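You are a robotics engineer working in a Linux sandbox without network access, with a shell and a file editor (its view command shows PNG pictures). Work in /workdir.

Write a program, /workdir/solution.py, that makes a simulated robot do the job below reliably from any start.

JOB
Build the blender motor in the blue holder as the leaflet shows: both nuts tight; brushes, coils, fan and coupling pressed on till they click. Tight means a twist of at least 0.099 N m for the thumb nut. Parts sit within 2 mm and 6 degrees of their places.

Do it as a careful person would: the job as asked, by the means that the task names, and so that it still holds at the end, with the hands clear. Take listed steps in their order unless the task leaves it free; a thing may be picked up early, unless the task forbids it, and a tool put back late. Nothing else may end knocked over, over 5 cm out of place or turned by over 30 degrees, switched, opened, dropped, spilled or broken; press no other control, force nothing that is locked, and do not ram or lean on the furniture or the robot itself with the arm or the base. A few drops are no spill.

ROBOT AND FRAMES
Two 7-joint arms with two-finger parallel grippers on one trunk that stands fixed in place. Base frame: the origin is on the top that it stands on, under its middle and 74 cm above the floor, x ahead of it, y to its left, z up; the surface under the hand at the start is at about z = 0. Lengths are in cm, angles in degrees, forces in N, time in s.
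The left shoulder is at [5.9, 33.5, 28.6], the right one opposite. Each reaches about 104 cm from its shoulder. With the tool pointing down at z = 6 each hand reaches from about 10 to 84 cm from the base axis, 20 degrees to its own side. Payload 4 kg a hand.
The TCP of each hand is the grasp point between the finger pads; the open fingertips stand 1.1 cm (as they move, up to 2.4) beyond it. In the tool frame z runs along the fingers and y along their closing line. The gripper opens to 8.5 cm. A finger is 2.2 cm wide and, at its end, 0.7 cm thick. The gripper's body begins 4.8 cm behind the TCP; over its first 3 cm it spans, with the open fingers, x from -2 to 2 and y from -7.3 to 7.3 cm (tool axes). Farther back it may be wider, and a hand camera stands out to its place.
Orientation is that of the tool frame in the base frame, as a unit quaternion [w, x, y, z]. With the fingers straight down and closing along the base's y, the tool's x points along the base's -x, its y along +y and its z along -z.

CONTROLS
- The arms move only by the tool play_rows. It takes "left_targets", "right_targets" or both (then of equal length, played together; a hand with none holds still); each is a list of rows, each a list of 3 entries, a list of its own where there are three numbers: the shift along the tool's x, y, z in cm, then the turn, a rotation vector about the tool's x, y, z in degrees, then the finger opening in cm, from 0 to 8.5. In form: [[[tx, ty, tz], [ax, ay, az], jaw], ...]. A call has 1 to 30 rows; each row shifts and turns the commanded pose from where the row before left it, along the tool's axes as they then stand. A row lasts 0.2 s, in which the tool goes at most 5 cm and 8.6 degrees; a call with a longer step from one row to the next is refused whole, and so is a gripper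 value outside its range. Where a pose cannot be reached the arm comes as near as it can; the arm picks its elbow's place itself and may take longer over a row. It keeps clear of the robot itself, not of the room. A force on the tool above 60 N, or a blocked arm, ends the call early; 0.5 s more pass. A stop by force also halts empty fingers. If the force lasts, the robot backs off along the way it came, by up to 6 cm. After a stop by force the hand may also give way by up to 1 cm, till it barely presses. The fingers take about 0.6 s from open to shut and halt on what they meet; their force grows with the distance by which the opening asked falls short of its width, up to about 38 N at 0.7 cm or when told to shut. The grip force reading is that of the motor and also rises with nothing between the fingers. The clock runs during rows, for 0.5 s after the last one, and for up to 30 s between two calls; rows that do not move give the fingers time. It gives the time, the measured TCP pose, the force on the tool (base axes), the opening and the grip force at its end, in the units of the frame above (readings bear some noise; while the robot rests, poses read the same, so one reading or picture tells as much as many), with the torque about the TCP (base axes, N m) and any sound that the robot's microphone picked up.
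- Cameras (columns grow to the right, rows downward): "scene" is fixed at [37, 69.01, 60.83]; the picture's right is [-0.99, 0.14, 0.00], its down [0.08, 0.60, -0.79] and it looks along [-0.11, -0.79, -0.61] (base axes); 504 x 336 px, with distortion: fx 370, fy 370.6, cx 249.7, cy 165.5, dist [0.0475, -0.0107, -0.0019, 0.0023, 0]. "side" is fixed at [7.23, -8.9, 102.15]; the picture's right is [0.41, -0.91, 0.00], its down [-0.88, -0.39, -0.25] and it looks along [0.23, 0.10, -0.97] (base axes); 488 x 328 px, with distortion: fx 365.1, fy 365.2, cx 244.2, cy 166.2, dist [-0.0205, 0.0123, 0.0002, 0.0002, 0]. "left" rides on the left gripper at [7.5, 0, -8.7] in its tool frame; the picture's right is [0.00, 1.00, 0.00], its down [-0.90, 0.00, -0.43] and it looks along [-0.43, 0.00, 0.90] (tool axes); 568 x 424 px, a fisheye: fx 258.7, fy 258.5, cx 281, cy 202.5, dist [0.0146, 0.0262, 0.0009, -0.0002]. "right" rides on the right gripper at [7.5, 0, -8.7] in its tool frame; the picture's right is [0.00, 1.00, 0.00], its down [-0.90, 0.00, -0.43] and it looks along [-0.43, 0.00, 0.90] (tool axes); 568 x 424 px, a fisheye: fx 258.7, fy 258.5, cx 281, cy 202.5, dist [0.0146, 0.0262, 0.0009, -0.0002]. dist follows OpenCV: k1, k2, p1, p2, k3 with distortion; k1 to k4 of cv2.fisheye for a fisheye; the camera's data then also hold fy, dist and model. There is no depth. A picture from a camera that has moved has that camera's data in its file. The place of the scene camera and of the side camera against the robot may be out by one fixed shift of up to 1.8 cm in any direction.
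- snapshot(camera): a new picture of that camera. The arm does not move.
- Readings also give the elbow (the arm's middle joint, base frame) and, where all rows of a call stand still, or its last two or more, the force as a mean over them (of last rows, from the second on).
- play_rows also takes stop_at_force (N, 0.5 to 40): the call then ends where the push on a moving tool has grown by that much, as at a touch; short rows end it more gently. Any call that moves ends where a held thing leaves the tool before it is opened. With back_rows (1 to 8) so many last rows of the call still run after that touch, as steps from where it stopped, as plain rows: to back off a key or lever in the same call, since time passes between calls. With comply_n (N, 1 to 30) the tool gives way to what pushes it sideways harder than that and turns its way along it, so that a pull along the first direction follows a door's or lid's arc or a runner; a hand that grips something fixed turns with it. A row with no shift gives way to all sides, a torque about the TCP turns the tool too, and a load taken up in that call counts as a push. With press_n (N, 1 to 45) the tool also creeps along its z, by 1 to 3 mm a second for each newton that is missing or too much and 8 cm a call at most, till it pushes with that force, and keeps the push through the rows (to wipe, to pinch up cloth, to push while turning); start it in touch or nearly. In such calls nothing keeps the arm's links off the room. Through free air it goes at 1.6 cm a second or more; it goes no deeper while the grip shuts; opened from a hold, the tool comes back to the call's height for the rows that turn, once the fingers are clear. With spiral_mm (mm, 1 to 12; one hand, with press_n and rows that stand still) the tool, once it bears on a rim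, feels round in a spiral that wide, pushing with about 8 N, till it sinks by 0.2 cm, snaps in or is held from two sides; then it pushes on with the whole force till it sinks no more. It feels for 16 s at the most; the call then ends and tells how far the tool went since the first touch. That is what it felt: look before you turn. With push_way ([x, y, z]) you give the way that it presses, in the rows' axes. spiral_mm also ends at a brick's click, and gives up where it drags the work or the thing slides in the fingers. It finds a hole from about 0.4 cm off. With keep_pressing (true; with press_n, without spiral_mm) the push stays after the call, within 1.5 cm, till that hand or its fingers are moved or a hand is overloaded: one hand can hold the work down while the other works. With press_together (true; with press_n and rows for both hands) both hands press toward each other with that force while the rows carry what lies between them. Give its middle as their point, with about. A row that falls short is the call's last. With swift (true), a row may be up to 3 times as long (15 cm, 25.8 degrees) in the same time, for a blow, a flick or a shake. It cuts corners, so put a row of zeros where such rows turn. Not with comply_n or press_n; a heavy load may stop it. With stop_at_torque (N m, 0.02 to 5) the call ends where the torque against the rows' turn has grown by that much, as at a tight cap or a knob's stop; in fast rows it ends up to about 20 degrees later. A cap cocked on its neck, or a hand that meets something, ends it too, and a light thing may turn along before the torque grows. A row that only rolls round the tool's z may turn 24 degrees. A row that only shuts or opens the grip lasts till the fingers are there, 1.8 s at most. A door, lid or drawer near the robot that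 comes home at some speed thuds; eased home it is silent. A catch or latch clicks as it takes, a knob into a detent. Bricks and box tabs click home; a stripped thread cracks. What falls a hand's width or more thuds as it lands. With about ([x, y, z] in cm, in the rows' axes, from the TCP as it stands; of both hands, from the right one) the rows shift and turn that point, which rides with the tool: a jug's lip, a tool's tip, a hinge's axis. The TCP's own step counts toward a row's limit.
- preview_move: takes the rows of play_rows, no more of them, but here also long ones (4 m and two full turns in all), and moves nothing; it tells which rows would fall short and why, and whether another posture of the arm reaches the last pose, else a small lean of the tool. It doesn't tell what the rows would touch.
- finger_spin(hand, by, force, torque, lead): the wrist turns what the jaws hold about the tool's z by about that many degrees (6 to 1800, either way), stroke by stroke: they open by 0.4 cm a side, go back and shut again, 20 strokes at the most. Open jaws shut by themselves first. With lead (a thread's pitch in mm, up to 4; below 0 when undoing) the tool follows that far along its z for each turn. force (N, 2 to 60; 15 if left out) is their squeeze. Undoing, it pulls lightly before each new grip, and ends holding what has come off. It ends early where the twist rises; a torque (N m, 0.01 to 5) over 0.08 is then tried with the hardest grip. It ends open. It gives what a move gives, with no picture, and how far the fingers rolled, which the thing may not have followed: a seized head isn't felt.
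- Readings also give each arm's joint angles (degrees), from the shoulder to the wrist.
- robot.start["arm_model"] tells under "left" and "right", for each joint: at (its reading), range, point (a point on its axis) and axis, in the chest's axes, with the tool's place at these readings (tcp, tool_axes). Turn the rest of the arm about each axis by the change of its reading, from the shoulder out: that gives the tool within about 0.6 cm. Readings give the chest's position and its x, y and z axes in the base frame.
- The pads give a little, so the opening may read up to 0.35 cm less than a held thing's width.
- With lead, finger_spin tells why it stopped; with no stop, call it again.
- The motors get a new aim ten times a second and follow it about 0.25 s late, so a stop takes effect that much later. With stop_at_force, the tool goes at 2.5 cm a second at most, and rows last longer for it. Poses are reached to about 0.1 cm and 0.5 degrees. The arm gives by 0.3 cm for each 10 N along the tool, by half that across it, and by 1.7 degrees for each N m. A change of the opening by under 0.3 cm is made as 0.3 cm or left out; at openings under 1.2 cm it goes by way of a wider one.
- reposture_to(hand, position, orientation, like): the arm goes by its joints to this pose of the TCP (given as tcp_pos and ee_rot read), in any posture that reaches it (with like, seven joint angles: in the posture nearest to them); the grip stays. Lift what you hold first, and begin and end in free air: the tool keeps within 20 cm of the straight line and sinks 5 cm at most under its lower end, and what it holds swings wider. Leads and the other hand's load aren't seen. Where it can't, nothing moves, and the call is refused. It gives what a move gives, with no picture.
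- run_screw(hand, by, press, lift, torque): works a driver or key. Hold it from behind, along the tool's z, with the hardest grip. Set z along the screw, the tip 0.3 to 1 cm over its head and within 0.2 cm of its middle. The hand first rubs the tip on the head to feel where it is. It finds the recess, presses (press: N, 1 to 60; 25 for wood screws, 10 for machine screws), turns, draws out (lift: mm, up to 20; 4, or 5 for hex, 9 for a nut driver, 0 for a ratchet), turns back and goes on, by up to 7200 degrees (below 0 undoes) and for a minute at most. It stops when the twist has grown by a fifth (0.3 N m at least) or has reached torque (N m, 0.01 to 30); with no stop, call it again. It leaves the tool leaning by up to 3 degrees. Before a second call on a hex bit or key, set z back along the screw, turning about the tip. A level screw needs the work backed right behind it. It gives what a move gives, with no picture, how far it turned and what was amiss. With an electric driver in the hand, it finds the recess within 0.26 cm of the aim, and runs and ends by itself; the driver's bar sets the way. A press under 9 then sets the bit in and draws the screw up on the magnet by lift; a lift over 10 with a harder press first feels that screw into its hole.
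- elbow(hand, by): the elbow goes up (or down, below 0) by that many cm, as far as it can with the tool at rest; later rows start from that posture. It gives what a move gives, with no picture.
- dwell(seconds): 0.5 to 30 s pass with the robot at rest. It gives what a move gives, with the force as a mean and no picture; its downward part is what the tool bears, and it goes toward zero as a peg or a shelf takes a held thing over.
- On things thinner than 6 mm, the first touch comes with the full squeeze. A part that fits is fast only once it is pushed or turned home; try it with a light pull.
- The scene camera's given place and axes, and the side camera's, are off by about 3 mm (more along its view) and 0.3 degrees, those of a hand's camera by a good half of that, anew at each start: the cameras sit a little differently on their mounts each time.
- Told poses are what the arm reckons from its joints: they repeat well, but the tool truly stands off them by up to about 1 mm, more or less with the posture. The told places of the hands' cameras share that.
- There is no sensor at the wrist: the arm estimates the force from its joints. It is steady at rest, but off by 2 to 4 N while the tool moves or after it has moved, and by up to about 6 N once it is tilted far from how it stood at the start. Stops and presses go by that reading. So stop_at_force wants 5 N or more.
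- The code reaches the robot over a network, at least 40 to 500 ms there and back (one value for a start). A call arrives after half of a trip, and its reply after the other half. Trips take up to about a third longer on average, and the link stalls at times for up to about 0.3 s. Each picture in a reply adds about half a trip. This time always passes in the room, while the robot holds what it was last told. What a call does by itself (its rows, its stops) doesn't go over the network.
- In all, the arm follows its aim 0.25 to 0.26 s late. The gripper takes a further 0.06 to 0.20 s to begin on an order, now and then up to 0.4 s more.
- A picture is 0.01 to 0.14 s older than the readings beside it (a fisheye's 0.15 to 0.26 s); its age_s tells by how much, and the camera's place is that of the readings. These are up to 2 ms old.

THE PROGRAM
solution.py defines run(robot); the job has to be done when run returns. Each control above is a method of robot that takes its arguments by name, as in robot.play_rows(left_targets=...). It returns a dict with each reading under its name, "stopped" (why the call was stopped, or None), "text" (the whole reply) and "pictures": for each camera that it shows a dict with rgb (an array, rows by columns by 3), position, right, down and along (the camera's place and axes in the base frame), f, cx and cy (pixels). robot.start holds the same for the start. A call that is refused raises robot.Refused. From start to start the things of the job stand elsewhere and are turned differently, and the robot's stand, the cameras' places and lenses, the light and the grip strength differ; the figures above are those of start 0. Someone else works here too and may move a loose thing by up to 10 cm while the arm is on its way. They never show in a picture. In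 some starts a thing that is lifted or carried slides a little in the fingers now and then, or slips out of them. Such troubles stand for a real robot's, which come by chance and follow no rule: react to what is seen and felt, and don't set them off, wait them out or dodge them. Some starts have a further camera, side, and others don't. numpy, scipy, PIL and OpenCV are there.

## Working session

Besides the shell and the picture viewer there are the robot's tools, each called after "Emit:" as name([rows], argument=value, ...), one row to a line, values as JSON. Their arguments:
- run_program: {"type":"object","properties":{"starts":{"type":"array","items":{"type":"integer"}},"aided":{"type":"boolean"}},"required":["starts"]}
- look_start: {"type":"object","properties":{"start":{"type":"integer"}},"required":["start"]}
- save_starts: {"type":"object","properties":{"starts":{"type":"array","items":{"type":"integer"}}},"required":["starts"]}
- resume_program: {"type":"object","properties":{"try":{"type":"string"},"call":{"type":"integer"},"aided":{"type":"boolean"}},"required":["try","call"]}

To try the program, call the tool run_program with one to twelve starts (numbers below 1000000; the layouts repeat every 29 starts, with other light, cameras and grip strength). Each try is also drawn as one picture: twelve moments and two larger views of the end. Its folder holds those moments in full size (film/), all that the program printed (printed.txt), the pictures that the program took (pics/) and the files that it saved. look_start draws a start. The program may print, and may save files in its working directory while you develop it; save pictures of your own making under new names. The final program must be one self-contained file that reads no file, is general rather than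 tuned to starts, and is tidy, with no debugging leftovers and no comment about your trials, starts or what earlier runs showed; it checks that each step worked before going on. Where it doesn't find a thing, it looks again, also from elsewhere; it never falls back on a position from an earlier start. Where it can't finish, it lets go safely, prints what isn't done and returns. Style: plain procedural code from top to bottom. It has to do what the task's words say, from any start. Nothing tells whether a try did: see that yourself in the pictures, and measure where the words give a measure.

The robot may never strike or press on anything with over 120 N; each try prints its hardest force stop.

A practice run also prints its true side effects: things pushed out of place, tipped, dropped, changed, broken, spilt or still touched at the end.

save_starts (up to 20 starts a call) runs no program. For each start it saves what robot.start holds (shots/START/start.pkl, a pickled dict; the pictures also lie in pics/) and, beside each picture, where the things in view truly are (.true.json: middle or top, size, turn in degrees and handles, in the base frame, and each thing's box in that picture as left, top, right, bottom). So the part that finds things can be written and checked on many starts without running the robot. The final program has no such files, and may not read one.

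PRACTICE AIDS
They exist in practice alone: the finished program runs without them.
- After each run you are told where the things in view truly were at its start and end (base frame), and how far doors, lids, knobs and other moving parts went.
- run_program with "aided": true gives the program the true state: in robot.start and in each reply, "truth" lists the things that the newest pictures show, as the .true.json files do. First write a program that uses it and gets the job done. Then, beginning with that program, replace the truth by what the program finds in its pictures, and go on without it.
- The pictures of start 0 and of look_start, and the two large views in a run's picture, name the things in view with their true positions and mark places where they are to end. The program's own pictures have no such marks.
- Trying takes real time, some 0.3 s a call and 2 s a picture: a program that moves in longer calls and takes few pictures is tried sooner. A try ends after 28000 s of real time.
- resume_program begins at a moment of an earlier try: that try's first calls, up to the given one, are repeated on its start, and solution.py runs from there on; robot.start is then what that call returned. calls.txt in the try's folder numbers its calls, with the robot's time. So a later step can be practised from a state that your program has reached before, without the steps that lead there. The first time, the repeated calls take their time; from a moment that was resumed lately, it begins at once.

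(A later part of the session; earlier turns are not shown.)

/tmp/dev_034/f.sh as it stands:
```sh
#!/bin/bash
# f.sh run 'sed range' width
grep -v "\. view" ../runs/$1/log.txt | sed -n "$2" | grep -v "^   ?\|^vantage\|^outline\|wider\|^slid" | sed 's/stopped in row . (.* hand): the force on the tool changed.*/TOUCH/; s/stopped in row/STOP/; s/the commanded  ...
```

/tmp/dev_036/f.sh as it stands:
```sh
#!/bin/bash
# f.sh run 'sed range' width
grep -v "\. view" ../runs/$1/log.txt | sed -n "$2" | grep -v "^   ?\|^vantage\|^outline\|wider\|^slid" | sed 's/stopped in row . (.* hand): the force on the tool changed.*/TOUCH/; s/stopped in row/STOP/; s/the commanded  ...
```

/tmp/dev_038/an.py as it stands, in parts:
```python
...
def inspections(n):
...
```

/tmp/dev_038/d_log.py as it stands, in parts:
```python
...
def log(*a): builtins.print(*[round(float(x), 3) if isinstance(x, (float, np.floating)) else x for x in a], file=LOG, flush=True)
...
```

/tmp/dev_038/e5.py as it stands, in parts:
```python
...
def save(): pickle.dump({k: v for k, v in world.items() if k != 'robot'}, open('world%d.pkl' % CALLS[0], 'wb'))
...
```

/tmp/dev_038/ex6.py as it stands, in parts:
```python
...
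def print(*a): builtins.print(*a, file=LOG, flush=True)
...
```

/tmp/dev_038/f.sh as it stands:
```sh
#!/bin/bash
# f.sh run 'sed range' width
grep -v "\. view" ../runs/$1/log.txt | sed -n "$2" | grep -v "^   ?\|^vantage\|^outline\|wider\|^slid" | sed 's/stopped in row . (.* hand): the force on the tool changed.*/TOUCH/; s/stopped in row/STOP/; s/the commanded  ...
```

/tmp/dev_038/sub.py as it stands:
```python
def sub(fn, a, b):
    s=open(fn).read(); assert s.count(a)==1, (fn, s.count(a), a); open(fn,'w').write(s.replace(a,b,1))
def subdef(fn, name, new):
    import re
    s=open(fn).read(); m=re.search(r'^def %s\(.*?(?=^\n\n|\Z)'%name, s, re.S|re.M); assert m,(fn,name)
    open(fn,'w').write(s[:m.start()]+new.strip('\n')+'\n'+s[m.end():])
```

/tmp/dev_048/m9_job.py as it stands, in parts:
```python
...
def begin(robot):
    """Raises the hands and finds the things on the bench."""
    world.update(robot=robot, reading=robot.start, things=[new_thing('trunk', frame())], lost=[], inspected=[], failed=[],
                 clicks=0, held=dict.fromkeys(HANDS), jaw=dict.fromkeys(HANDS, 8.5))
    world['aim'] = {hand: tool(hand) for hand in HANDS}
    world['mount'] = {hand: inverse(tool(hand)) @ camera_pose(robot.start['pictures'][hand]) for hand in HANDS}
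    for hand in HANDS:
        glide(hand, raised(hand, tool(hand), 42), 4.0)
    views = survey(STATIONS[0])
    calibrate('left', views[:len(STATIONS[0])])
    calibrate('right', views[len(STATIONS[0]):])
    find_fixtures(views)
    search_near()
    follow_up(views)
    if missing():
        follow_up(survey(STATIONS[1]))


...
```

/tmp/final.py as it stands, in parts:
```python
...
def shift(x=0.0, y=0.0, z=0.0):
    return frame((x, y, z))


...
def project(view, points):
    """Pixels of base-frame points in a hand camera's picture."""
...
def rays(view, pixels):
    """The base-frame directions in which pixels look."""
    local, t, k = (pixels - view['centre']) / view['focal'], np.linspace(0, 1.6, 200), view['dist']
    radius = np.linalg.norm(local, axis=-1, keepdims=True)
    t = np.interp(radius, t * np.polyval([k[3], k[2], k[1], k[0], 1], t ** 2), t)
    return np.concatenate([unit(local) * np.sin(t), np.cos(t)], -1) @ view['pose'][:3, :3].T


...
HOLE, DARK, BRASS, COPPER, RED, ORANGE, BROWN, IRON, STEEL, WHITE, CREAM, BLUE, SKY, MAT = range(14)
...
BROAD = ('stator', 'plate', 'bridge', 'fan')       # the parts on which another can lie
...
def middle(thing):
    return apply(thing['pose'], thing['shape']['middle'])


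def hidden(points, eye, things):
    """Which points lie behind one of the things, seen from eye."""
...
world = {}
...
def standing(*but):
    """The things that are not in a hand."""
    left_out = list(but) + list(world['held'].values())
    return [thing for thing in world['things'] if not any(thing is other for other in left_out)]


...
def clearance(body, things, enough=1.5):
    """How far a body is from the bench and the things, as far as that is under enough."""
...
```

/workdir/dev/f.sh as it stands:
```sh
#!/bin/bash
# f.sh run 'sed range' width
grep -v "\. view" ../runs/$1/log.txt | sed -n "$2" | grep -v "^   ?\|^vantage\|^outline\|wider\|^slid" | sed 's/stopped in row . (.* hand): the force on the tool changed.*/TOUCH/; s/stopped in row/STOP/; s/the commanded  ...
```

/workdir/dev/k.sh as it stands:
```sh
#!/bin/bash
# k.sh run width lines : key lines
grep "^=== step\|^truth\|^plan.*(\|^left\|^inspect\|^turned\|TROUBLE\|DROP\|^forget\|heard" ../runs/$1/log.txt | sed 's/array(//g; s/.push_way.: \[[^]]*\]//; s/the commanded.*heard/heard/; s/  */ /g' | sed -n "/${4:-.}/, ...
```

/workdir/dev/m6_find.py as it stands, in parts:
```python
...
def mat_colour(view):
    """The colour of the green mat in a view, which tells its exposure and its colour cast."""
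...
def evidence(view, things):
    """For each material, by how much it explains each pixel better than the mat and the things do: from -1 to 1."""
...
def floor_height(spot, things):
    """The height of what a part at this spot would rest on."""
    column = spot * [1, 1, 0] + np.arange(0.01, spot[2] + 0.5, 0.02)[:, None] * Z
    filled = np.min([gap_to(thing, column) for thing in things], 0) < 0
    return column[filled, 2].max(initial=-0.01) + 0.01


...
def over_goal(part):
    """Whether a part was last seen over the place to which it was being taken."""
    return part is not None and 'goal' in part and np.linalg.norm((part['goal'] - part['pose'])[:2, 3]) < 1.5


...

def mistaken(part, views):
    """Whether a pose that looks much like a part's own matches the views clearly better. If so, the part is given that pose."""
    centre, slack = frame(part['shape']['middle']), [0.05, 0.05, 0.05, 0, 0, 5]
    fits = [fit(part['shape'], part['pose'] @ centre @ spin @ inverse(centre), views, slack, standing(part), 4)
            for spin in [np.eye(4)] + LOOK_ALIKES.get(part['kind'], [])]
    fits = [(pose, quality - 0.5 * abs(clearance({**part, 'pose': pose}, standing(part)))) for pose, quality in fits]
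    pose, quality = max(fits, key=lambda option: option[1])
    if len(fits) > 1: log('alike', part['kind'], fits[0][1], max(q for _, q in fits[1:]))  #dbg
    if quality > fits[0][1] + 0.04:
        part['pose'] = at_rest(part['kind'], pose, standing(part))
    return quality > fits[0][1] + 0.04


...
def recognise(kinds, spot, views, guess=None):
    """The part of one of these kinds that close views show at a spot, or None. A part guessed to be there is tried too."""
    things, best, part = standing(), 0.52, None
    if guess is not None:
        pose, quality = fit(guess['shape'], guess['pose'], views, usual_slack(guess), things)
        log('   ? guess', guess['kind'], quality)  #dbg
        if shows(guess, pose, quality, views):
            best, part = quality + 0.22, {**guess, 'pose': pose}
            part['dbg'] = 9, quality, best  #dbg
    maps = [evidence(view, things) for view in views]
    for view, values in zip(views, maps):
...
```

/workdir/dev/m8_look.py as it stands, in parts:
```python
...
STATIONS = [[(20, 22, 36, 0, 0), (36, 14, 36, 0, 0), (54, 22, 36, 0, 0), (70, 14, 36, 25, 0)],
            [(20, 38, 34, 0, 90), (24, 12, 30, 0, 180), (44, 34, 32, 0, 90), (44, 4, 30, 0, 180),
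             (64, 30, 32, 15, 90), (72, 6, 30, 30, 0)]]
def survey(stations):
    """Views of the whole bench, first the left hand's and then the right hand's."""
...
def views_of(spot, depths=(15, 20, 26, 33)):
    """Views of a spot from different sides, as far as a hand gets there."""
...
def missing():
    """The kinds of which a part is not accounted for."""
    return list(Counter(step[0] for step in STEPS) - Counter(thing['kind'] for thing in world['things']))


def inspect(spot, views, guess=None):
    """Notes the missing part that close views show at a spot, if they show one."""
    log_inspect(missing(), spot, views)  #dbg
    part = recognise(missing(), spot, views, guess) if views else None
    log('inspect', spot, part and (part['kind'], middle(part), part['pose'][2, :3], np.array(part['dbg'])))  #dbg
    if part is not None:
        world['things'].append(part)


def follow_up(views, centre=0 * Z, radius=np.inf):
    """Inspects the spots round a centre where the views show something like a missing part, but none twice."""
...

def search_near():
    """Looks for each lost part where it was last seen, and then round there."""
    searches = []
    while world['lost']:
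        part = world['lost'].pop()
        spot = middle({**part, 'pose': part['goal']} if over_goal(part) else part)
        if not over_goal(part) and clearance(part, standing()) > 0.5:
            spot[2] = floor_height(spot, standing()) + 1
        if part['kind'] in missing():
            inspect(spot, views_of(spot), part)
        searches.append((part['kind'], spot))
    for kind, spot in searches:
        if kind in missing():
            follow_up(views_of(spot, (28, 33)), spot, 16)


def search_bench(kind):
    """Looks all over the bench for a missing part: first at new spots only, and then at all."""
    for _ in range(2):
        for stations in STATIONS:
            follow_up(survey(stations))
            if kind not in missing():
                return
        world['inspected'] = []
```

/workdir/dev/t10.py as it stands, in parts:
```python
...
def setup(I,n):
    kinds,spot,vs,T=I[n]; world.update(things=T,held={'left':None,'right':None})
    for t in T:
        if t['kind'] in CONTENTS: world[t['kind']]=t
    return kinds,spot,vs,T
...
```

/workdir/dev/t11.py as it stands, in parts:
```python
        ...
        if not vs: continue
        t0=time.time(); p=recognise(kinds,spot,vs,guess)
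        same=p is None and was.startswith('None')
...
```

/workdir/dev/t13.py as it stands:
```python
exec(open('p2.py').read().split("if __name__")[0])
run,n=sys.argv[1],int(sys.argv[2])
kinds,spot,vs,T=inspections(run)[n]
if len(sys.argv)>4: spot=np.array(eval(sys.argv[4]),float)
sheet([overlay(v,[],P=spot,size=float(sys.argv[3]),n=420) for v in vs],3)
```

```bash
cd /workdir/dev && PYTHONPATH=.:$PYTHONPATH python3 t13.py 048_start375 9 8 "[51.4,-6.4,1.1]"; cp /tmp/v.png /tmp/v1.png; PYTHONPATH=.:$PYTHONPATH python3 t13.py 048_start378 12 12 "[48.9,5.2,11]"; python3 -c "
from PIL import Image; import numpy as np
a=Image.open('/tmp/v1.png'); b=Image.open('/tmp/v.png'); Image.fromarray(np.vstack([np.array(a.convert('RGB')),np.array(b.convert('RGB'))])).save('/tmp/v.png')"; grep -v "^ \. " ../runs/048_start375/log.txt | sed 's/array(//g; s/  */ /g' | cut -c1-170 | sed -n '/^inspect \[51.11/,/^inspect \[51. -6.5/p' | head -40;  ./f.sh 048_start375 '/^=== step bearing 0/,/^inspect \[51.11/p' 130 | grep -v "repo\|^fit\|^ colours" | head -120
```

```text
inspect [51.11 1.05 1. ] None
vantage [51.11 1.05 1. ] (np.float64(11.375863255445848), 'right')
 . 279 t529 play r 2 [53.63 -6.07 7.2 ] F [ 0. -0. 1.] w 8.53 0.0 
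 . 280 t531 play r 3 [53.62 -5.98 14.09] F [ 2. -1. -0.] w 8.53 0.0 
 . 281 t532 repo r 0 [40.72 11.46 20.21] F [ 0. -1. 0.] w 8.53 0.1 [48 40 -8 69 5 71 4] 
 . view 57 right
 . 283 t534 play r 2 [40.79 11.43 20.22] F [ 0. -1. 0.] w 8.53 0.2 
 . 284 t536 repo r 0 [45.19 -8.93 23.03] F [ 1. 0. -0.] w 8.53 0.1 [ 24 25 -10 90 5 66 24] 
 . view 58 right
 . 286 t537 play r 2 [45.19 -8.89 22.99] F [ 1. 0. -0.] w 8.53 0.1 
 . 287 t539 repo r 0 [56.63 -4.68 22.66] F [-1. -1. 1.] w 8.53 0.1 [24 41 -9 62 6 77 27] 
 . 288 t541 repo r 0 [65.06 -2.57 20.22] F [ 1. -0. 1.] w 8.53 0.1 [25 56 -8 35 6 88 30] 
 . view 59 right
fit holder [57, 58, 59] [49.83 5.03 -0. ] moved [-0.12 -0.02 -0. ] [-0. 0. -0.17] q 0.713
vantage [51. -6.5 0.6] (np.float64(7.072151438433025), 'right')
 . 290 t543 play r 2 [65.05 -2.56 20.25] F [ 1. -0. 1.] w 8.53 0.2 
 . 291 t546 repo r 0 [44.75 -1.94 6.91] F [ 2. -1. 1.] w 8.53 0.1 [40 53 -5 71 10 75 12] 
 . view 60 right
 . 293 t547 play r 2 [44.79 -1.95 6.89] F [ 2. -1. 0.] w 8.53 0.2 
 . 294 t549 play r 5 [44.86 -1.96 20.02] F [-0. -0. 0.] w 8.53 0.0 
 . 295 t550 repo r 0 [ 47.72 -12.02 20.09] F [1. 0. 1.] w 8.53 0.0 [29 40 -7 73 13 86 22] 
 . 296 t552 play r 4 [ 47.71 -11.97 11.11] F [ 1. -0. -0.] w 8.53 0.2 
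 . view 61 right
 . 298 t553 play r 2 [ 47.71 -11.98 11.13] F [ 1. -0. -0.] w 8.53 0.0 
 . 299 t554 play r 4 [ 47.75 -11.97 20.03] F [ 1. -1. 0.] w 8.53 0.1 
 . 300 t557 repo r 0 [57.78 -9.43 19.96] F [ 1. -1. 1.] w 8.53 0.1 [ 31 55 5 41 6 101 32] 
 . 301 t558 play r 5 [57.82 -9.44 6.91] F [ 1. -0. 0.] w 8.53 0.1 
 . view 62 right
fit stand [60, 61, 62] [50.7 -9.76 0. ] moved [-0.07 0.07 0. ] [0. 0. 0.05] q 0.606
fit rotor [60, 61, 62] [50.75 -9.74 0.7 ] moved [ 0.01 -0.06 0. ] [0. 0. 0.02] q 0.623
 ? bearing 0 [0. 0. 1.] [51.15 -8.46 0.38] match 0.001 q 0.085 -0.273
 ? bearing -0.05 [ 0.35 -0. 0.94] [51.22 -7.11 1.69] match 0.012 q 0.269 -0.02
 ? bearing 0 [ 1. -0. 0.] [51.34 -6.39 1.05] match 0.0 q 0.393 0.41
 ? bearing -0.05 [1. 0. 0.] [51.42 -6.33 1.38] match 0.033 q 0.401 0.219
 ? bearing 0 [1. 0. 0.] [51. -6.96 1.05] match 0.041 q 0.313 0.124
 ? bearing -0.05 [1. 0. 0.] [51.36 -6.36 1.2 ] match 0.054 q 0.498 0.416
 ? bearing 0 [0. 0. 1.] [51.08 -8.59 0.39] match -0.002 q 0.461 0.095
 ? bearing -0.05 [0. 0. 1.] [51.26 -7.03 1.85] match -0.009 q 0.239 -0.012
 ? bearing -0.05 [1. 0. 0.] [51.36 -6.36 1.2 ] match 0.055 q 0.497 0.416
 ? bearing -0.05 [ 1. -0. 0.] [51.36 -6.36 1.2 ] match 0.053 q 0.497 0.413
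=== step bearing 0 call 92
plan bearing ('right', [4.09, 2.1 , 0.36, 0.9]), 'to', [50., 5., 2.]), [0., -0., 1.]))
93 play r 2 [17.84 -77.21 49.48] F [1. -0. 1.] w 3.04 0.1 
101 play r 2 [29.42 5.71 7.64] F [0. -1. 1.] w 3.04 0.1 
102 play r 3 [33.04 4.02 7.64] F [-0. 0. -0.] w 3.04 0.0 
104 play r 3 [29.42 5.75 7.69] F [1. -1. -1.] w 3.04 0.0 
106 play r 2 [29.5 5.48 6.16] F [-0. 1. 1.] w 3.04 0.0 
107 play r 3 {'saf': 7} [29.49 5.46 3.18] F [0. -0. 2.] w 3.04 0.1 
109 play r 2 [29.48 5.49 3.2] F [0. -1. 2.] w 0.0 23.8 
110 play r 2 [29.48 5.49 3.2] F [0. -1. 2.] w 2.99 0.0 
111 play r 5 [29.48 5.55 9.22] F [1. -1. -1.] w 2.99 0.0 
forget bearing [29.47 5.51 0.78]
TROUBLE the fingers did not get hold of the bearing
=== step bearing 1 call 111
112 play r 2 [29.48 5.55 9.21] F [1. -1. -1.] w 8.53 0.2 
115 play r 2 [21.85 4.12 7.01] F [2. 0. -0.] w 8.53 0.0 
118 play r 2 [29.34 -4.07 8.51] F [0. -0. 1.] w 8.53 0.1 
inspect [29.47 5.51 0.78] None
121 play r 2 [36.84 4.17 6.99] F [0. -1. -0.] w 8.53 0.0 
125 play r 2 [15.3 1.79 19.94] F [1. -0. 0.] w 8.53 0.0 
128 play r 2 [35.13 -4.54 22.76] F [1. -0. 0.] w 8.53 0.0 
131 play r 2 [39.53 15.76 20.01] F [1. -2. 1.] w 8.53 0.1 
135 play r 2 [26.95 -4.92 7.34] F [0. -0. 1.] w 8.53 0.1 
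138 play r 2 [30.3 5.72 8.91] F [1. -2. -0.] w 8.53 0.0 
inspect [21.9 1. 1.2] ('bearing', [21.71, 0.69, 0.78]), [0., -0., 1.]), [0.74, 0.64, 0.96]))
plan bearing ('left', [4.08, 2.1 , 0.36, 0.9]), 'to', [50., 5., 2.]), [0., -0., 1.]))
141 play l 2 [17.86 77.25 49.51] F [-0. 0. 0.] w 2.96 0.1 
151 play l 2 [30.04 -0.74 7.68] F [-1. 0. 2.] w 2.96 0.1 
152 play l 3 [26.32 -2.12 7.66] F [1. -2. 0.] w 2.96 0.0 
154 play l 3 [30.04 -0.68 7.62] F [0. -1. 1.] w 2.96 0.1 
156 play l 2 [30.1 -0.59 6.16] F [0. -1. 1.] w 2.96 0.0 
157 play l 3 {'saf': 7} [30.15 -0.61 3.1] F [0. -0. 0.] w 2.96 0.0 
159 play l 2 [30.17 -0.62 3.13] F [1. -0. 1.] w 2.2 32.5 
160 play l 3 [30.14 -0.61 4.64] F [-1. -1. -1.] w 2.2 33.2 
161 play l 3 [30.17 -0.63 9.04] F [0. -1. -0.] w 2.2 32.7 
163 play l 6 [49.85 5.07 5.72] F [0. -1. 0.] w 2.2 32.6 
164 play l 4 [49.88 5.07 11.76] F [-1. -1. 1.] w 2.2 32.7 
165 play l 3 [48.83 1.21 11.74] F [-0. 0. 2.] w 0.0 26.2 STOP 3 (left hand): the held thing left the tool; 
forget bearing [48.82 1.22 9.38]
166 play l 2 [48.83 1.22 11.73] F [-1. 0. 2.] w 2.99 0.0 
TROUBLE the bearing slipped out
=== step bearing 2 call 166
167 play l 2 [48.83 1.22 11.73] F [-1. 0. 2.] w 8.53 0.0 
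168 play l 2 [48.83 1.19 14.03] F [-0. 1. 1.] w 8.53 0.1 
171 play l 3 [54.66 5.99 7.58] F [0. -1. 1.] w 8.53 0.1 
173 play l 2 [54.66 6. 7.57] F [0. -1. 1.] w 8.53 0.0 
174 play l 3 [54.67 6.02 14.05] F [-0. -2. 1.] w 8.53 0.0 
176 play l 3 [44.01 9.44 9.01] F [1. -1. 2.] w 8.53 0.0 
178 play l 2 [44.03 9.43 9.04] F [1. -1. 2.] w 8.53 0.1 
179 play l 3 [44.05 9.43 14.01] F [0. -1. 2.] w 8.53 0.1 
181 play l 3 [41.68 -1.53 7.51] F [-1. -2. 0.] w 8.53 0.0 
inspect [48.82 1.22 1.] None
183 play l 2 [41.68 -1.53 7.54] F [-1. -2. 0.] w 8.53 0.1 
184 play l 2 [41.62 -1.48 9.01] F [-0. -1. -1.] w 8.53 0.1 
188 play l 2 [62.78 -2.73 20.58] F [0. -0. 0.] w 8.53 0.0 
192 play l 2 [48.84 12.66 23.34] F [-0. -1. 1.] w 8.53 0.1 
195 play r 2 [17.83 -77.26 49.55] F [2. -0. -0.] w 8.53 0.1 
204 play r 3 [42.93 -9.97 6.8] F [1. -1. 1.] w 8.53 0.0 
206 play r 2 [42.95 -9.98 6.83] F [1. -1. 1.] w 8.53 0.0 
207 play r 5 [42.97 -9.96 20.04] F [0. -1. -1.] w 8.53 0.1 
209 play r 4 [53.61 -13.42 8.33] F [2. -2. 0.] w 8.53 0.1 
211 play r 2 [53.61 -13.41 8.35] F [1. -2. 1.] w 8.53 0.0 
212 play r 4 [53.58 -13.37 20.04] F [0. -1. 0.] w 8.53 0.1 
214 play r 5 [55.97 -2.45 6.75] F [1. -1. 1.] w 8.53 0.1 
inspect [48.9 -5. 0.6] ('bearing', [48.85, -5.53, 0.38]), [-0., 0., 1.]), [0.62, 0.62, 0.94]))
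plan bearing None
plan bearing ('right', [3.89, 2.1 , 0.62, 0.9]), 'to', [48., -2., 0.]), [0., 0., 1.]))
plan bearing ('right', [3.89, 2.1 , 0.62, 0.9]), 'to', [48., -2., 0.]), [0., 0., 1.]))
plan bearing ('right', [3.89, 2.1 , 0.62, 0.9]), 'to', [48., -2., 1.]), [0., 0., 1.]))
216 play r 2 [55.98 -2.45 6.79] F [1. -1. 1.] w 2.99 0.0 
218 play r 2 [49.04 -4.82 7.03] F [0. -1. 1.] w 2.99 0.0 
219 play r 3 [52.88 -5.66 7.02] F [1. -1. 0.] w 2.99 0.0 
221 play r 3 [49.03 -4.73 7.01] F [0. -2. 0.] w 2.99 0.0 
223 play r 2 [48.93 -4.83 5.48] F [2. -1. 1.] w 2.99 0.0 
224 play r 3 {'saf': 7} [48.91 -4.84 2.55] F [0. -2. 1.] w 2.96 0.1 
226 play r 2 [48.92 -4.83 2.56] F [0. -2. 0.] w 2.15 33.1 
227 play r 4 [48.93 -4.78 6.09] F [1. -1. 0.] w 2.15 32.9 
228 play r 2 [48.91 -4.78 9.08] F [1. -1. -0.] w 2.15 32.7 
230 play r 2 [48.37 -1.32 6.6] F [1. -2. -0.] w 2.15 32.6 
231 play r 3 [48.38 -1.32 3.88] F [1. -1. 2.] w 2.15 32.7 
232 play r 3 [48.39 -1.33 6.89] F [-0. -2. -0.] w 2.15 32.9 
233 play r 3 [51.84 -3.39 6.86] F [-1. -1. -1.] w 2.15 31.8 
235 play r 3 [48.38 -1.39 6.9] F [2. -1. -0.] w 2.15 32.8 
236 play r 3 [48.34 -1.36 3.9] F [1. -1. 2.] w 2.15 32.8 
grip bearing 48 moved [0. 0. 0.] q 0.738 | wide [0.08 -0.01 -0.17] [-0.01 -1.1 -0.] q 0.762 | true [0.07 0.11 0.02] 180
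238 play r 2 {'saf': 6} [48.38 -1.37 2.96] F [1. -1. 1.] w 2.15 32.5 
239 play r 2 {'saf': 5} [48.39 -1.33 2.63] F [1. -1. 2.] w 2.15 33.0 
truth shaft bearing off [0.08 0.07 0.05] tilt 180 yaw 113.0 z [0.1, 0.9]
left [0.02 0.03 0.03] mouth 0.4 0 0
truth shaft bearing off [0.08 0.07 0.05] tilt 180 yaw 113.0 z [0.1, 0.9]
240 play r 2 [48.39 -1.33 2.62] F [1. -1. 2.] w 2.84 0.1 
241 play r 4 [48.39 -1.33 6.65] F [1. -0. -0.] w 2.87 0.2 
242 play r 3 [51.84 -3.36 6.55] F [-1. 0. 1.] w 2.84 0.0 
244 play r 3 [48.37 -1.38 6.64] F [1. -2. 0.] w 2.84 0.0 
truth shaft bearing off [0.11 0.08 0.02] tilt 180 yaw 114.0 z [0.0, 0.8]
=== step bearing 3 call 245
plan bearing ('right', [4.02, 2.1 , 0.36, 0.9]), 'to', [50., 5., 1.]), [-0., 0., 1.]))
246 play r 2 [48.38 -1.39 6.63] F [1. -2. 0.] w 2.84 0.2 
248 play r 2 [48.04 -2. 7.26] F [0. -2. 1.] w 2.84 0.1 
249 play r 3 [50.84 -4.84 7.29] F [-1. -0. -0.] w 2.84 0.1 
251 play r 3 [48.01 -1.98 7.31] F [1. -1. 0.] w 2.84 0.1 
253 play r 2 [47.96 -1.98 5.75] F [1. -1. 0.] w 2.84 0.0 
254 play r 3 {'saf': 7} [47.99 -1.9 2.77] F [0. -0. 2.] w 2.84 0.0 
256 play r 2 [47.99 -1.9 2.78] F [0. -0. 2.] w 2.2 32.8 
257 play r 3 [47.93 -1.95 4.29] F [1. -0. -2.] w 2.2 32.5 
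258 play r 4 [47.96 -1.97 14.04] F [0. 0. 0.] w 2.2 32.8 
260 play r 6 [50.16 4.89 5.79] F [0. -0. 0.] w 2.2 32.7 
261 play r 4 [50.18 4.92 11.82] F [1. -2. -0.] w 2.2 32.4 
262 play r 3 [51.16 1.05 11.86] F [1. 0. 2.] w 0.0 26.3 STOP 3 (right hand): the held thing left the tool; 
forget bearing [51.11 1.05 9.45]
263 play r 2 [51.14 1.06 11.87] F [0. -1. 1.] w 2.99 0.1 
TROUBLE the bearing slipped out
=== step bearing 4 call 263
264 play r 2 [51.14 1.05 11.86] F [0. -1. 1.] w 8.53 0.1 
265 play r 2 [51.18 1.08 14.03] F [0. -2. 0.] w 8.53 0.2 
267 play r 3 [46.12 6.97 7.21] F [1. -2. 0.] w 8.53 0.1 
269 play r 2 [46.12 6.97 7.21] F [1. -2. 0.] w 8.53 0.1 
270 play r 3 [46.16 7.02 14.02] F [0. 0. -0.] w 8.53 0.1 
272 play r 3 [42.78 -3.67 8.72] F [0. -0. 1.] w 8.53 0.0 
274 play r 2 [42.77 -3.67 8.73] F [0. -0. 1.] w 8.53 0.0 
```

View /tmp/v.png

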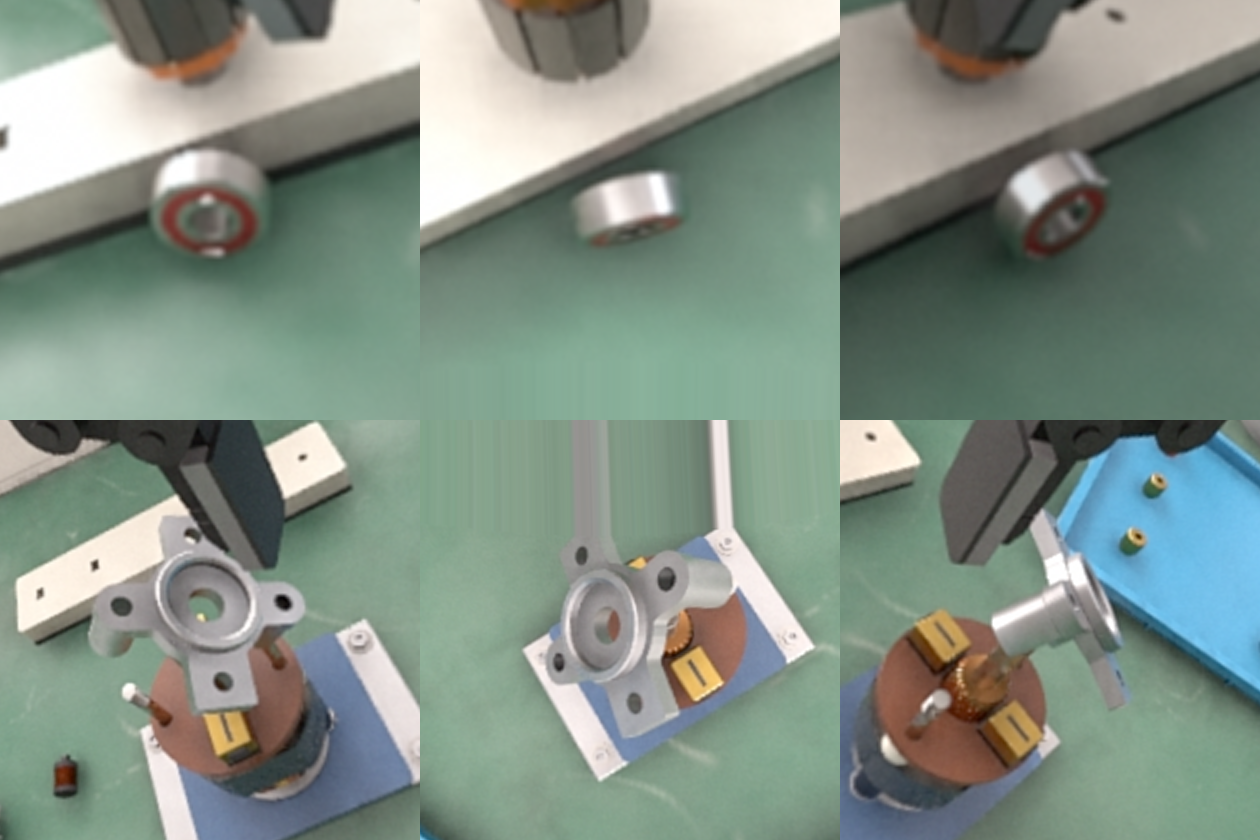

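```bash
cd /workdir/dev && cat > /tmp/q3.py <<'E'
exec(open('t10.py').read().split('def judge')[0])
I=inspections('048_start375'); kinds,spot,vs,T=setup(I,9)
print(kinds,spot,[(t['kind'],middle(t).round(1)) for t in T if np.linalg.norm(middle(t)-spot)<12])
out=[]
for view in vs:
    values=evidence(view,T); v0=values.copy()
    eye,pixels=view['pose'][:3,3],np.argwhere(view['unblocked'].T)
    pixels=pixels[np.linalg.norm(pixels-project(view,spot),axis=1)<45]; ways=rays(view,pixels)
    behind=hidden(eye+ways*(eye[2]-spot[2])/np.maximum(-ways[:,2:],0.1),eye,T); values[:,pixels[behind,1],pixels[behind,0]]=0
    c=project(view,spot).round().astype(int); print(c,behind.mean(),mat_colour(view))
    crop=lambda a: cv2.resize(np.pad(a,((60,60),(60,60),(0,0)))[c[1]:c[1]+120,c[0]:c[0]+120],None,fx=2.5,fy=2.5,interpolation=0)
    g=lambda a: np.dstack([a[RED],a[STEEL],a[STEEL]])/2+.5
    out.append(np.hstack([crop(view['image']),crop(g(v0)),crop(g(values))]))
from PIL import Image
Image.fromarray((np.vstack(out).clip(0,1)*255).astype(np.uint8)).save('/tmp/v.png')
E
PYTHONPATH=.:$PYTHONPATH python3 /tmp/q3.py; grep -n "def hidden" -A22 m*.py
```

```text
['bearing'] [51.  -6.5  0.6] [('stand', array([50.7, -9.8,  1. ])), ('rotor', array([50.7, -9.7,  6.7]))]
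[394 186] 0.34679446888749216 [0.435 0.561 0.486]
[281  51] 0.2604117554612604 [0.42  0.557 0.475]
[168 187] 0.30284457017130284 [0.259 0.365 0.306]
m4_fit.py:12:def hidden(points, eye, things):
m4_fit.py-13-    """Which points lie behind one of the things, seen from eye."""
m4_fit.py-14-    result = np.zeros(len(points), bool)
m4_fit.py-15-    ways, lengths = unit(eye - points), np.linalg.norm(eye - points, axis=1)
m4_fit.py-16-    for thing in things:
m4_fit.py-17-        if thing.get('kind') == 'backdrop':
m4_fit.py-18-            continue
m4_fit.py-19-        shape, offset, to_local = thing['shape'], middle(thing) - points, inverse(thing['pose'])
m4_fit.py-20-        along = np.maximum((offset * ways).sum(1), 0)
m4_fit.py-21-        index = np.flatnonzero(~result & (np.linalg.norm(offset - along[:, None] * ways, axis=1) < shape['reach']))
m4_fit.py-22-        gone, end = np.maximum(along - shape['reach'], 0.06), np.minimum(along + shape['reach'], lengths - 3)
m4_fit.py-23-        while len(index):
m4_fit.py-24-            room = gap(shape, apply(to_local, points[index] + gone[index, None] * ways[index]))
m4_fit.py-25-            result[index] = room < -0.012
m4_fit.py-26-            gone[index] += np.maximum(room, np.minimum(0.06 + 0.15 * gone[index], 0.25))
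m4_fit.py-27-            index = index[~result[index] & (gone[index] < end[index])]
m4_fit.py-28-    return result
m4_fit.py-29-
m4_fit.py-30-
m4_fit.py-31-def in_picture(view, points):
m4_fit.py-32-    pixels = project(view, points)
m4_fit.py-33-    height, width = view['image'].shape[:2]
m4_fit.py-34-    inside = (pixels > 4).all(-1) & (pixels < [width - 5, height - 5]).all(-1)
```

View /tmp/v.png

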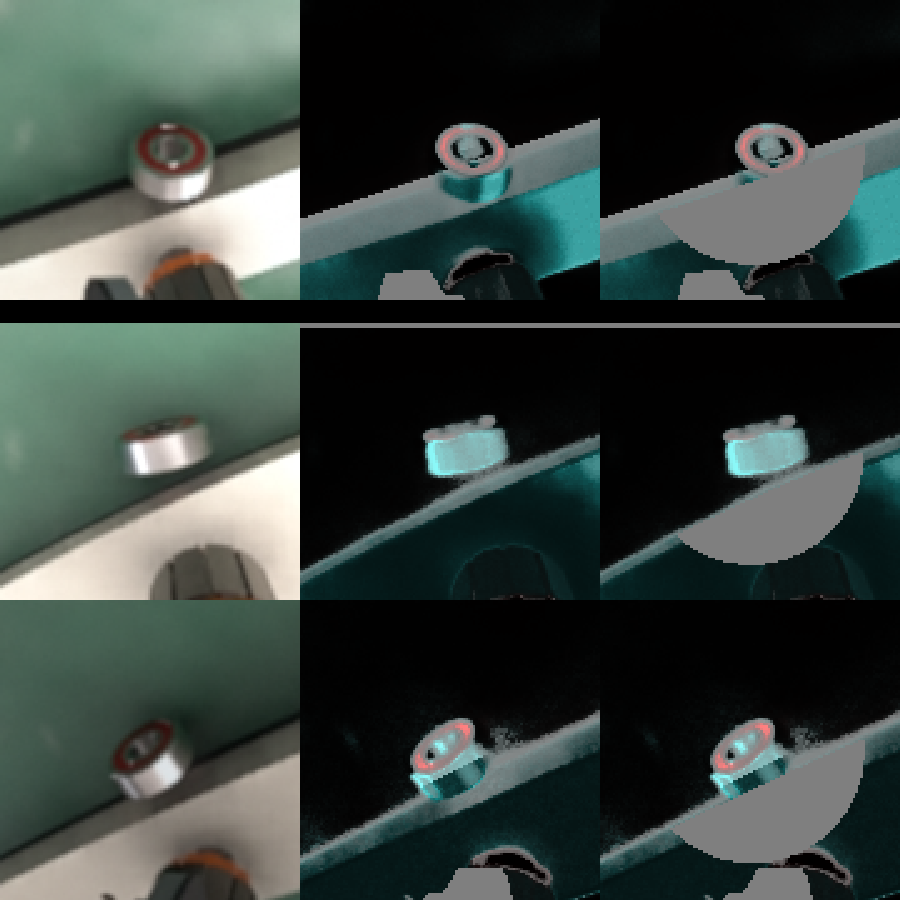

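```bash
cd /workdir/dev && cat > /tmp/q4.py <<'E'
import re,sys
for run in sys.argv[1:]:
    best=[]
    print(run)
    for l in open('../runs/%s/log.txt'%run):
        if l.startswith('   ? ') and 'guess' not in l:
            m=re.search(r'\? (.*?) -?0[.\d]* \[.*match (\S+) q (\S+) (\S+)',l)
            best.append((float(m[4]),m[1],float(m[2]),float(m[3])))
        if l.startswith('inspect'):
            if 'None' in l and best:
                b=[x for x in best if x[3]>0.42 and x[2]>0]
                if b and max(b)[0]>0.3: print('  ',l.strip()[:40],max(b))
            best=[]
E
python3 /tmp/q4.py $(ls ../runs | grep '^04[18]') | head -70; grep -n "^SEEN\|^SURE\|SEEN, SURE" m*.py
cat > /tmp/q5.py <<'E'
exec(open('t10.py').read().split('def judge')[0])
I=inspections('048_start378'); kinds,spot,vs,T=setup(I,12)
for z in (10,11,12,13):
    p=recognise(kinds,np.array([48.8,5.14,z]),vs); print(z,p and (middle(p).round(2),p['pose'][2,:3].round(2),np.round(p['dbg'],2)))
E
PYTHONPATH=.:$PYTHONPATH python3 /tmp/q5.py
```

```text
041_start362
048_start375
   inspect [51.  -6.5  0.6] None (0.416, 'bearing', 0.055, 0.497)
   inspect [51.3 -6.2  1.2] None (0.496, 'bearing', 0.089, 0.435)
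   inspect [17.1 -7.1  1.9] None (0.447, 'bearing', 0.005, 0.555)
048_start378
   inspect [ 36.9 -20.9   0.6] None (0.451, 'bridge', 0.026, 0.542)
048_start380
048_start383
048_start385
048_start388
   inspect [36.6  9.4  1.9] None (0.554, 'rotor', 0.422, 0.53)
   inspect [35.1  8.8  1.2] None (0.541, 'rotor', 0.445, 0.498)
   inspect [33.6  8.5  0.6] None (0.515, 'rotor', 0.422, 0.445)
048_start390
   inspect [55.06  9.92  6.8 ] None (0.45, 'rotor', 0.109, 0.43)
   inspect [54.6 10.3  0.6] None (0.489, 'rotor', 0.043, 0.421)
048_start393
048_start395
048_start398
048_start400
048_start403
   inspect [ 35.7 -37.7   0.6] None (0.408, 'brush', 0.009, 0.602)
m4_fit.py:4:SEEN = 0.38         # the share of a thing's edges that must match for it to count as seen
m4_fit.py:5:SURE = 0.56         # the same, where nothing else speaks for it
10 (array([48.89,  5.22, 11.8 ]), array([ 0.62, -0.19,  0.76]), array([0.3 , 0.7 , 0.78]))
11 (array([48.89,  5.22, 11.8 ]), array([-0.62,  0.19,  0.76]), array([0.29, 0.7 , 0.77]))
12 (array([48.89,  5.22, 11.8 ]), array([-0.62,  0.19,  0.76]), array([0.29, 0.7 , 0.77]))
13 (array([48.89,  5.22, 11.8 ]), array([ 0.62, -0.19,  0.76]), array([0.29, 0.7 , 0.77]))
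```

```bash
cd /workdir/dev && cat > /tmp/ed.py <<'E'
from sub import *
subdef('m8_look.py','search_near','''def search_near():
    """Looks for each lost part where it was last seen or may have been caught on its way down, and then round there."""
    searches = []
    while world['lost']:
        part = world['lost'].pop()
        spot = middle({**part, 'pose': part['goal']} if over_goal(part) else part)
        if not over_goal(part) and clearance(part, standing()) > 0.5:
            spot[2] = floor_height(spot, standing()) + 1
        if part['kind'] in missing():
            inspect(spot, views_of(spot), part)
        caught = middle(part) - free_fall(part) * Z
        if part['kind'] in missing() and part['kind'] in BROAD and caught[2] > spot[2] + 1.5:
            inspect(caught, views_of(caught))
        searches.append((part['kind'], spot))
    for kind, spot in searches:
        if kind in missing():
            follow_up(views_of(spot, (28, 33)), spot, 16)
''')
subdef('m8_look.py','search_bench','''def search_bench(kind):
    """Looks all over the bench for a missing part: first at new spots only, then at all. Failing that, takes up the best hint."""
    for inspected in (world['inspected'], []):
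        world.update(inspected=inspected, hints=[])
        for stations in STATIONS:
            follow_up(survey(stations))
            if kind not in missing():
                return
    world['things'] += sorted([part for part in world['hints'] if part['kind'] == kind], key=lambda part: part['score'])[-1:]
''')
sub('m8_look.py','''def search_near():''','''def free_fall(part):
    """How far a part can come straight down before it meets something."""
    return next(drop for drop in np.arange(0, 150, 0.2)
                if clearance({**part, 'pose': shift(z=-drop) @ part['pose']}, standing(), 0.2) < 0.1)


def search_near():''')
sub('m8_look.py','''    """Notes the missing part that close views show at a spot, if they show one."""''','''    """Notes the missing part that close views show at a spot, if they show one; if it shows only faintly, as a hint."""''')
sub('m8_look.py','''        world['things'].append(part)


def follow_up''','''        world['things' if part['score'] > 0.52 else 'hints'].append(part)


def follow_up''')
sub('m6_find.py','''    things, best, part = standing(), 0.52, None''','''    things, best, part = standing(), 0.4, None''')
sub('m6_find.py','''        mistaken(part, views)
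        if guess''','''        mistaken(part, views)
        part['score'] = best
        if guess''')
sub('m9_job.py','''lost=[], inspected=[], failed=[],
                 clicks=0,''','''lost=[], inspected=[], hints=[],
                 failed=[], clicks=0,''')
E
PYTHONPATH=.:$PYTHONPATH python3 /tmp/ed.py; cat x_res.py; grep -n "def save" -A10 d_log.py; grep -n "world = \|^world" m*.py; grep "^=== step" ../runs/048_start375/log.txt | tail -4
sed -i 's/t0=time.time(); p=recognise(kinds,spot,vs,guess)/t0=time.time(); p=recognise(kinds,spot,vs,guess); p=p if p and p["score"]>0.52 else None/' t11.py
(PYTHONPATH=.:$PYTHONPATH python3 t11.py 048_start403 048_start383 048_start393 048_start385 > /tmp/a.txt 2>&1 &  PYTHONPATH=.:$PYTHONPATH python3 t11.py 048_start398 048_start388 048_start395 048_start400 > /tmp/b.txt 2>&1; wait); cat /tmp/a.txt /tmp/b.txt | grep -c same;  cat /tmp/a.txt /tmp/b.txt | grep -v ^same | sed 's/array//g; s/  */ /g' | cut -c1-200
```

```text
def run(robot):
    import glob
    here = np.array(robot.start['left_tcp_pos'] + robot.start['right_tcp_pos'])
    kind, place = restore(robot, RESUME)
    for t in world['things'] + world['lost']:
        if 'goal' in t: t.setdefault('mouth', 4.6)
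        t.setdefault('tries', 0)
    steps = [s for s in STEPS]
    while (steps[0][0], steps[0][1]) != (kind, place): steps.pop(0)
    try:
        for step in steps[:COUNT]:
            build_step(*step)
        print('done')
    except Stuck as reason:
        print('stuck', reason)
    for hand in HANDS:
        if world['held'][hand] is not None: put_aside(hand)
36:def save(kind, place):
37-    d = {k: v for k, v in world.items() if k not in ('robot', 'reading')}
38-    shapes = [(t, t.pop('shape')) for t in world['things'] + world['lost']]
39-    pickle.dump((d, kind, place, len(VIEWS)), open('world%d.pkl' % CALLS[0], 'wb'))
40-    for t, shape in shapes: t['shape'] = shape
41-
42-
43-def restore(robot, fn):
44-    d, kind, place, _ = pickle.load(open(fn, 'rb'))
45-    world.update(d, robot=robot, reading=robot.start)
46-    for t in world['things'] + world['lost']: t['shape'] = SHAPES[t['kind']]
m5_arm.py:22:world = {}
=== step brush 1 call 1110
=== step bridge 0 call 1110
=== step bridge 1 call 1150
=== step bearing 0 call 1150
141
DIFF 403 1 9s ('coil', ([ 24.01, -32.02, 1.42]), ([-0., -0., 1.]), ([0.13, 0.46, 0.54])) -> ('long spacer', ([ 24. , -32.05, 1.4 ]), ([-0., 0., 1.]), ([0.6 , 0.47, 0.79]))
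DIFF 403 10 6s ('long spacer', ([ 24. , -32.06, 1.4 ]), ([-0., -0., 1.]), ([9. , 0.62, 0.84])) -> None
DIFF 400 7 3s ('brush', ([ 37.63, -31.94, 0.58]), ([-0., 1., 0.]), ([0. , 0.83, 0.62])) -> None
```

```bash
cd /workdir/dev && ./k.sh 048_start400 140 14; PYTHONPATH=.:$PYTHONPATH python3 t13.py 048_start400 7 8;  cat > /tmp/q5.py <<'E'
exec(open('t10.py').read().split('def judge')[0])
def log(*a):
    if a[0]=='   ?' and a[-1]>0.3: print(*[np.round(x,2) if not isinstance(x,str) else x for x in a])
I=inspections('048_start400'); kinds,spot,vs,T=setup(I,7)
p=recognise(kinds,spot,vs); print(p and (middle(p).round(2),p['pose'][2,:3].round(2),np.round(p['dbg'],2)))
E
PYTHONPATH=.:$PYTHONPATH python3 /tmp/q5.py
```

```text
inspect [ 29.41 -28.9 1.4 ] ('long spacer', [ 29.38, -29.02, 1.4 ]), [0., 0., 1.]), [9. , 0.6 , 0.82]))
inspect [ 24. -31.7 1.9] ('long spacer', [ 23.85, -31.88, 1.4 ]), [-0., -0., 1.]), [0.02, 0.58, 0.61]))
inspect [ 35.1 -26.3 1.9] None
inspect [ 31.8 -20.3 1.9] None
inspect [ 29.4 -29. 1.9] None
inspect [ 21. -26. 1.2] None
inspect [ 26.7 -23.3 1.2] None
inspect [ 37.2 -31.4 0.6] ('brush', [ 37.63, -31.94, 0.58]), [-0., 1., 0.]), [0. , 0.83, 0.62]))
inspect [ 37.8 -32.6 1.2] None
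inspect [ 26.7 -37.7 0.6] None
inspect [48. 21.1 1.2] ('brush', [47.71, 21.21, 0.6 ]), [-1., 0., 0.]), [0.51, 0.61, 0.89]))
inspect [45.3 -6.2 0.6] ('coil', [45.12, -6.42, 0.61]), [ 1., -0., -0.]), [0.59, 0.57, 0.88]))
inspect [15.3 7.6 0.6] None
inspect [27. 17.2 1.2] ('coil', [27.14, 16.77, 1.01]), [ 1., -0., -0.]), [0.7 , 0.67, 0.98]))
   ? brush -0.05 [0. 1. 0.] [ 37.6  -32.07   0.78] match 0.0 q 0.56 0.35
   ? coil -0.05 [ 0.  0. -1.] [ 37.54 -31.6    0.77] match 0.0 q 0.81 0.57
   ? coil -0.05 [-0.  0. -1.] [ 37.55 -31.59   0.78] match -0.0 q 0.87 0.63
   ? coil -0.05 [ 0.  0. -1.] [ 37.55 -31.59   0.75] match -0.0 q 0.85 0.6
   ? coil -0.05 [-0.  0. -1.] [ 37.54 -31.59   0.76] match -0.0 q 0.82 0.58
   ? brush -0.05 [-0.  1.  0.] [ 37.6  -32.09   0.89] match 0.0 q 0.54 0.32
   ? brush -0.05 [0. 1. 0.] [ 37.6  -32.07   0.8 ] match 0.0 q 0.58 0.38
   ? brush -0.05 [-0.  1.  0.] [ 37.6  -32.08   0.79] match 0.0 q 0.58 0.38
None
```

View /tmp/v.png

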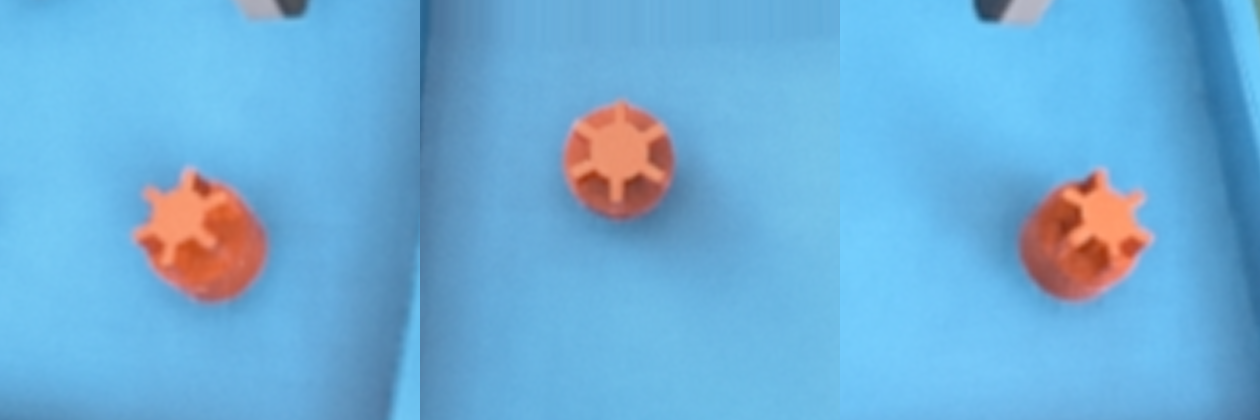

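```bash
cd /workdir/dev && grep -h "^inspect" ../runs/0[34]*/log.txt -H | sed 's/array//g; s/  */ /g; s/..\/runs\///; s/\/log.txt:inspect//' | python3 -c "
import sys,re
n=0
for l in sys.stdin:
    m=re.search(r'\(\[ ?(-?[\d.]+) *, *(-?[\d.]+) *, *(-?[\d.]+) *\]\)\)\$',l.strip())
    if m:
        n+=1
        if float(m[1])<0.1: print(l.strip()[:170])
print(n)
" | tail -50
```

```text
030_start13 [55.09 9.96 13.57] ('coupling', ([55.97, 11.22, 0.92]), ([-0., -0., -1.]), ([-0.38, 0.76, 0.57]))
030_start2 [41.1 -1.7 0.6] ('coil', ([41.24, -2.87, 0.61]), ([ 1., 0., -0.]), ([0.04, 0.63, 0.65]))
034_start195 [ 17.4 -12.5 0.6] ('coil', ([ 16.76, -12.25, 0.75]), ([ 0., 0., -1.]), ([0. , 0.82, 0.55]))
034_start196 [46.2 5.2 0.6] ('rotor', ([45.17, 5.02, 7.1 ]), ([ 0., -0., 1.]), ([0.04, 0.56, 0.53]))
034_start202 [44.95 9.99 11.29] ('rotor', ([44.96, 9.92, 7.1 ]), ([-0., -0., 1.]), ([0.09, 0.58, 0.63]))
039_start319 [25.09 0.01 11.38] ('fan', ([25.11, 0. , 11.58]), ([-0., 0., 1.]), ([0.08, 0.7 , 0.82]))
039_start321 [49.95 2.84 9.56] ('coil', ([49.68, 3.55, 10.16]), ([ 0.77, 0. , -0.64]), ([0.07, 0.53, 0.51]))
039_start324 [49.99 4.97 6.8 ] ('rotor', ([50.12, 5.08, 6.7 ]), ([-0., 0., 1.]), ([0.08, 0.56, 0.72]))
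039_start327 [57.3 1.6 0.6] ('coil', ([57.34, 0.27, 0.28]), ([ 0.95, -0. , -0.3 ]), ([0. , 0.92, 0.57]))
039_start345 [20.02 -4.98 6.8 ] ('rotor', ([19.95, -5.02, 6.7 ]), ([-0., -0., 1.]), ([0.08, 0.5 , 0.64]))
040_start354 [55.04 9.97 6.8 ] ('rotor', ([55. , 10.08, 6.7 ]), ([-0., -0., 1.]), ([0.04, 0.41, 0.64]))
040_start360 [ 24.97 -12.23 6.2 ] ('short spacer', ([ 25.02, -12.33, 6.22]), ([0., 0., 1.]), ([-0.02, 0.61, 0.72]))
040_start360 [25. -7.89 6.2 ] ('short spacer', ([25.02, -7.81, 6.28]), ([-0., -0., 1.]), ([-0.07, 0.63, 0.7 ]))
040_start360 [ 25.03 -10.04 8.25] ('bridge', ([ 25.08, -10.11, 8.27]), ([0., 0., 1.]), ([0.02, 0.72, 0.89]))
040_start364 [47.67 4.99 6.2 ] ('short spacer', ([47.75, 4.93, 6.25]), ([ 0., -0., 1.]), ([0.04, 0.6 , 0.73]))
040_start367 [57.27 10.04 6.2 ] ('short spacer', ([57.32, 10. , 6.17]), ([0., 0., 1.]), ([0.05, 0.64, 0.78]))
040_start367 [56.1 9.1 9. ] ('bridge', ([55.03, 9.86, 8.24]), ([-0., 0., 1.]), ([0.06, 0.66, 0.68]))
040_start373 [49.97 5.04 6.8 ] ('rotor', ([49.99, 4.99, 6.7 ]), ([0., 0., 1.]), ([0.09, 0.55, 0.76]))
046_start367 [55.02 9.92 8.25] ('bridge', ([55.07, 9.84, 8.3 ]), ([-0., 0., 1.]), ([0.07, 0.76, 0.79]))
048_start380 [42.7 -9.97 6.2 ] ('short spacer', ([42.69, -9.99, 6.18]), ([-0., -0., 1.]), ([-0.08, 0.61, 0.69]))
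048_start383 [52.74 9.94 6.2 ] ('short spacer', ([52.72, 9.93, 6.3 ]), ([-0., -0., 1.]), ([-0.02, 0.63, 0.73]))
048_start385 [49.96 10.02 9.58] ('bearing', ([49.92, 10.04, 9.42]), ([-0., 0., 1.]), ([0.08, 0.74, 0.88]))
048_start393 [47.84 5.01 6.2 ] ('short spacer', ([47.89, 4.93, 6.27]), ([-0., 0., 1.]), ([-0.02, 0.61, 0.74]))
048_start395 [54.98 7.83 9.56] ('coil', ([54.98, 7.82, 9.62]), ([ 0., -0., 1.]), ([-0.2 , 0.72, 0.76]))
048_start400 [ 24. -31.7 1.9] ('long spacer', ([ 23.85, -31.88, 1.4 ]), ([-0., -0., 1.]), ([0.02, 0.58, 0.61]))
048_start400 [ 37.2 -31.4 0.6] ('brush', ([ 37.63, -31.94, 0.58]), ([-0., 1., 0.]), ([0. , 0.83, 0.62]))
048_start400 [25.05 0.02 6.8 ] ('rotor', ([25.01, -0.03, 6.7 ]), ([-0., -0., 1.]), ([0.06, 0.47, 0.71]))
835
```

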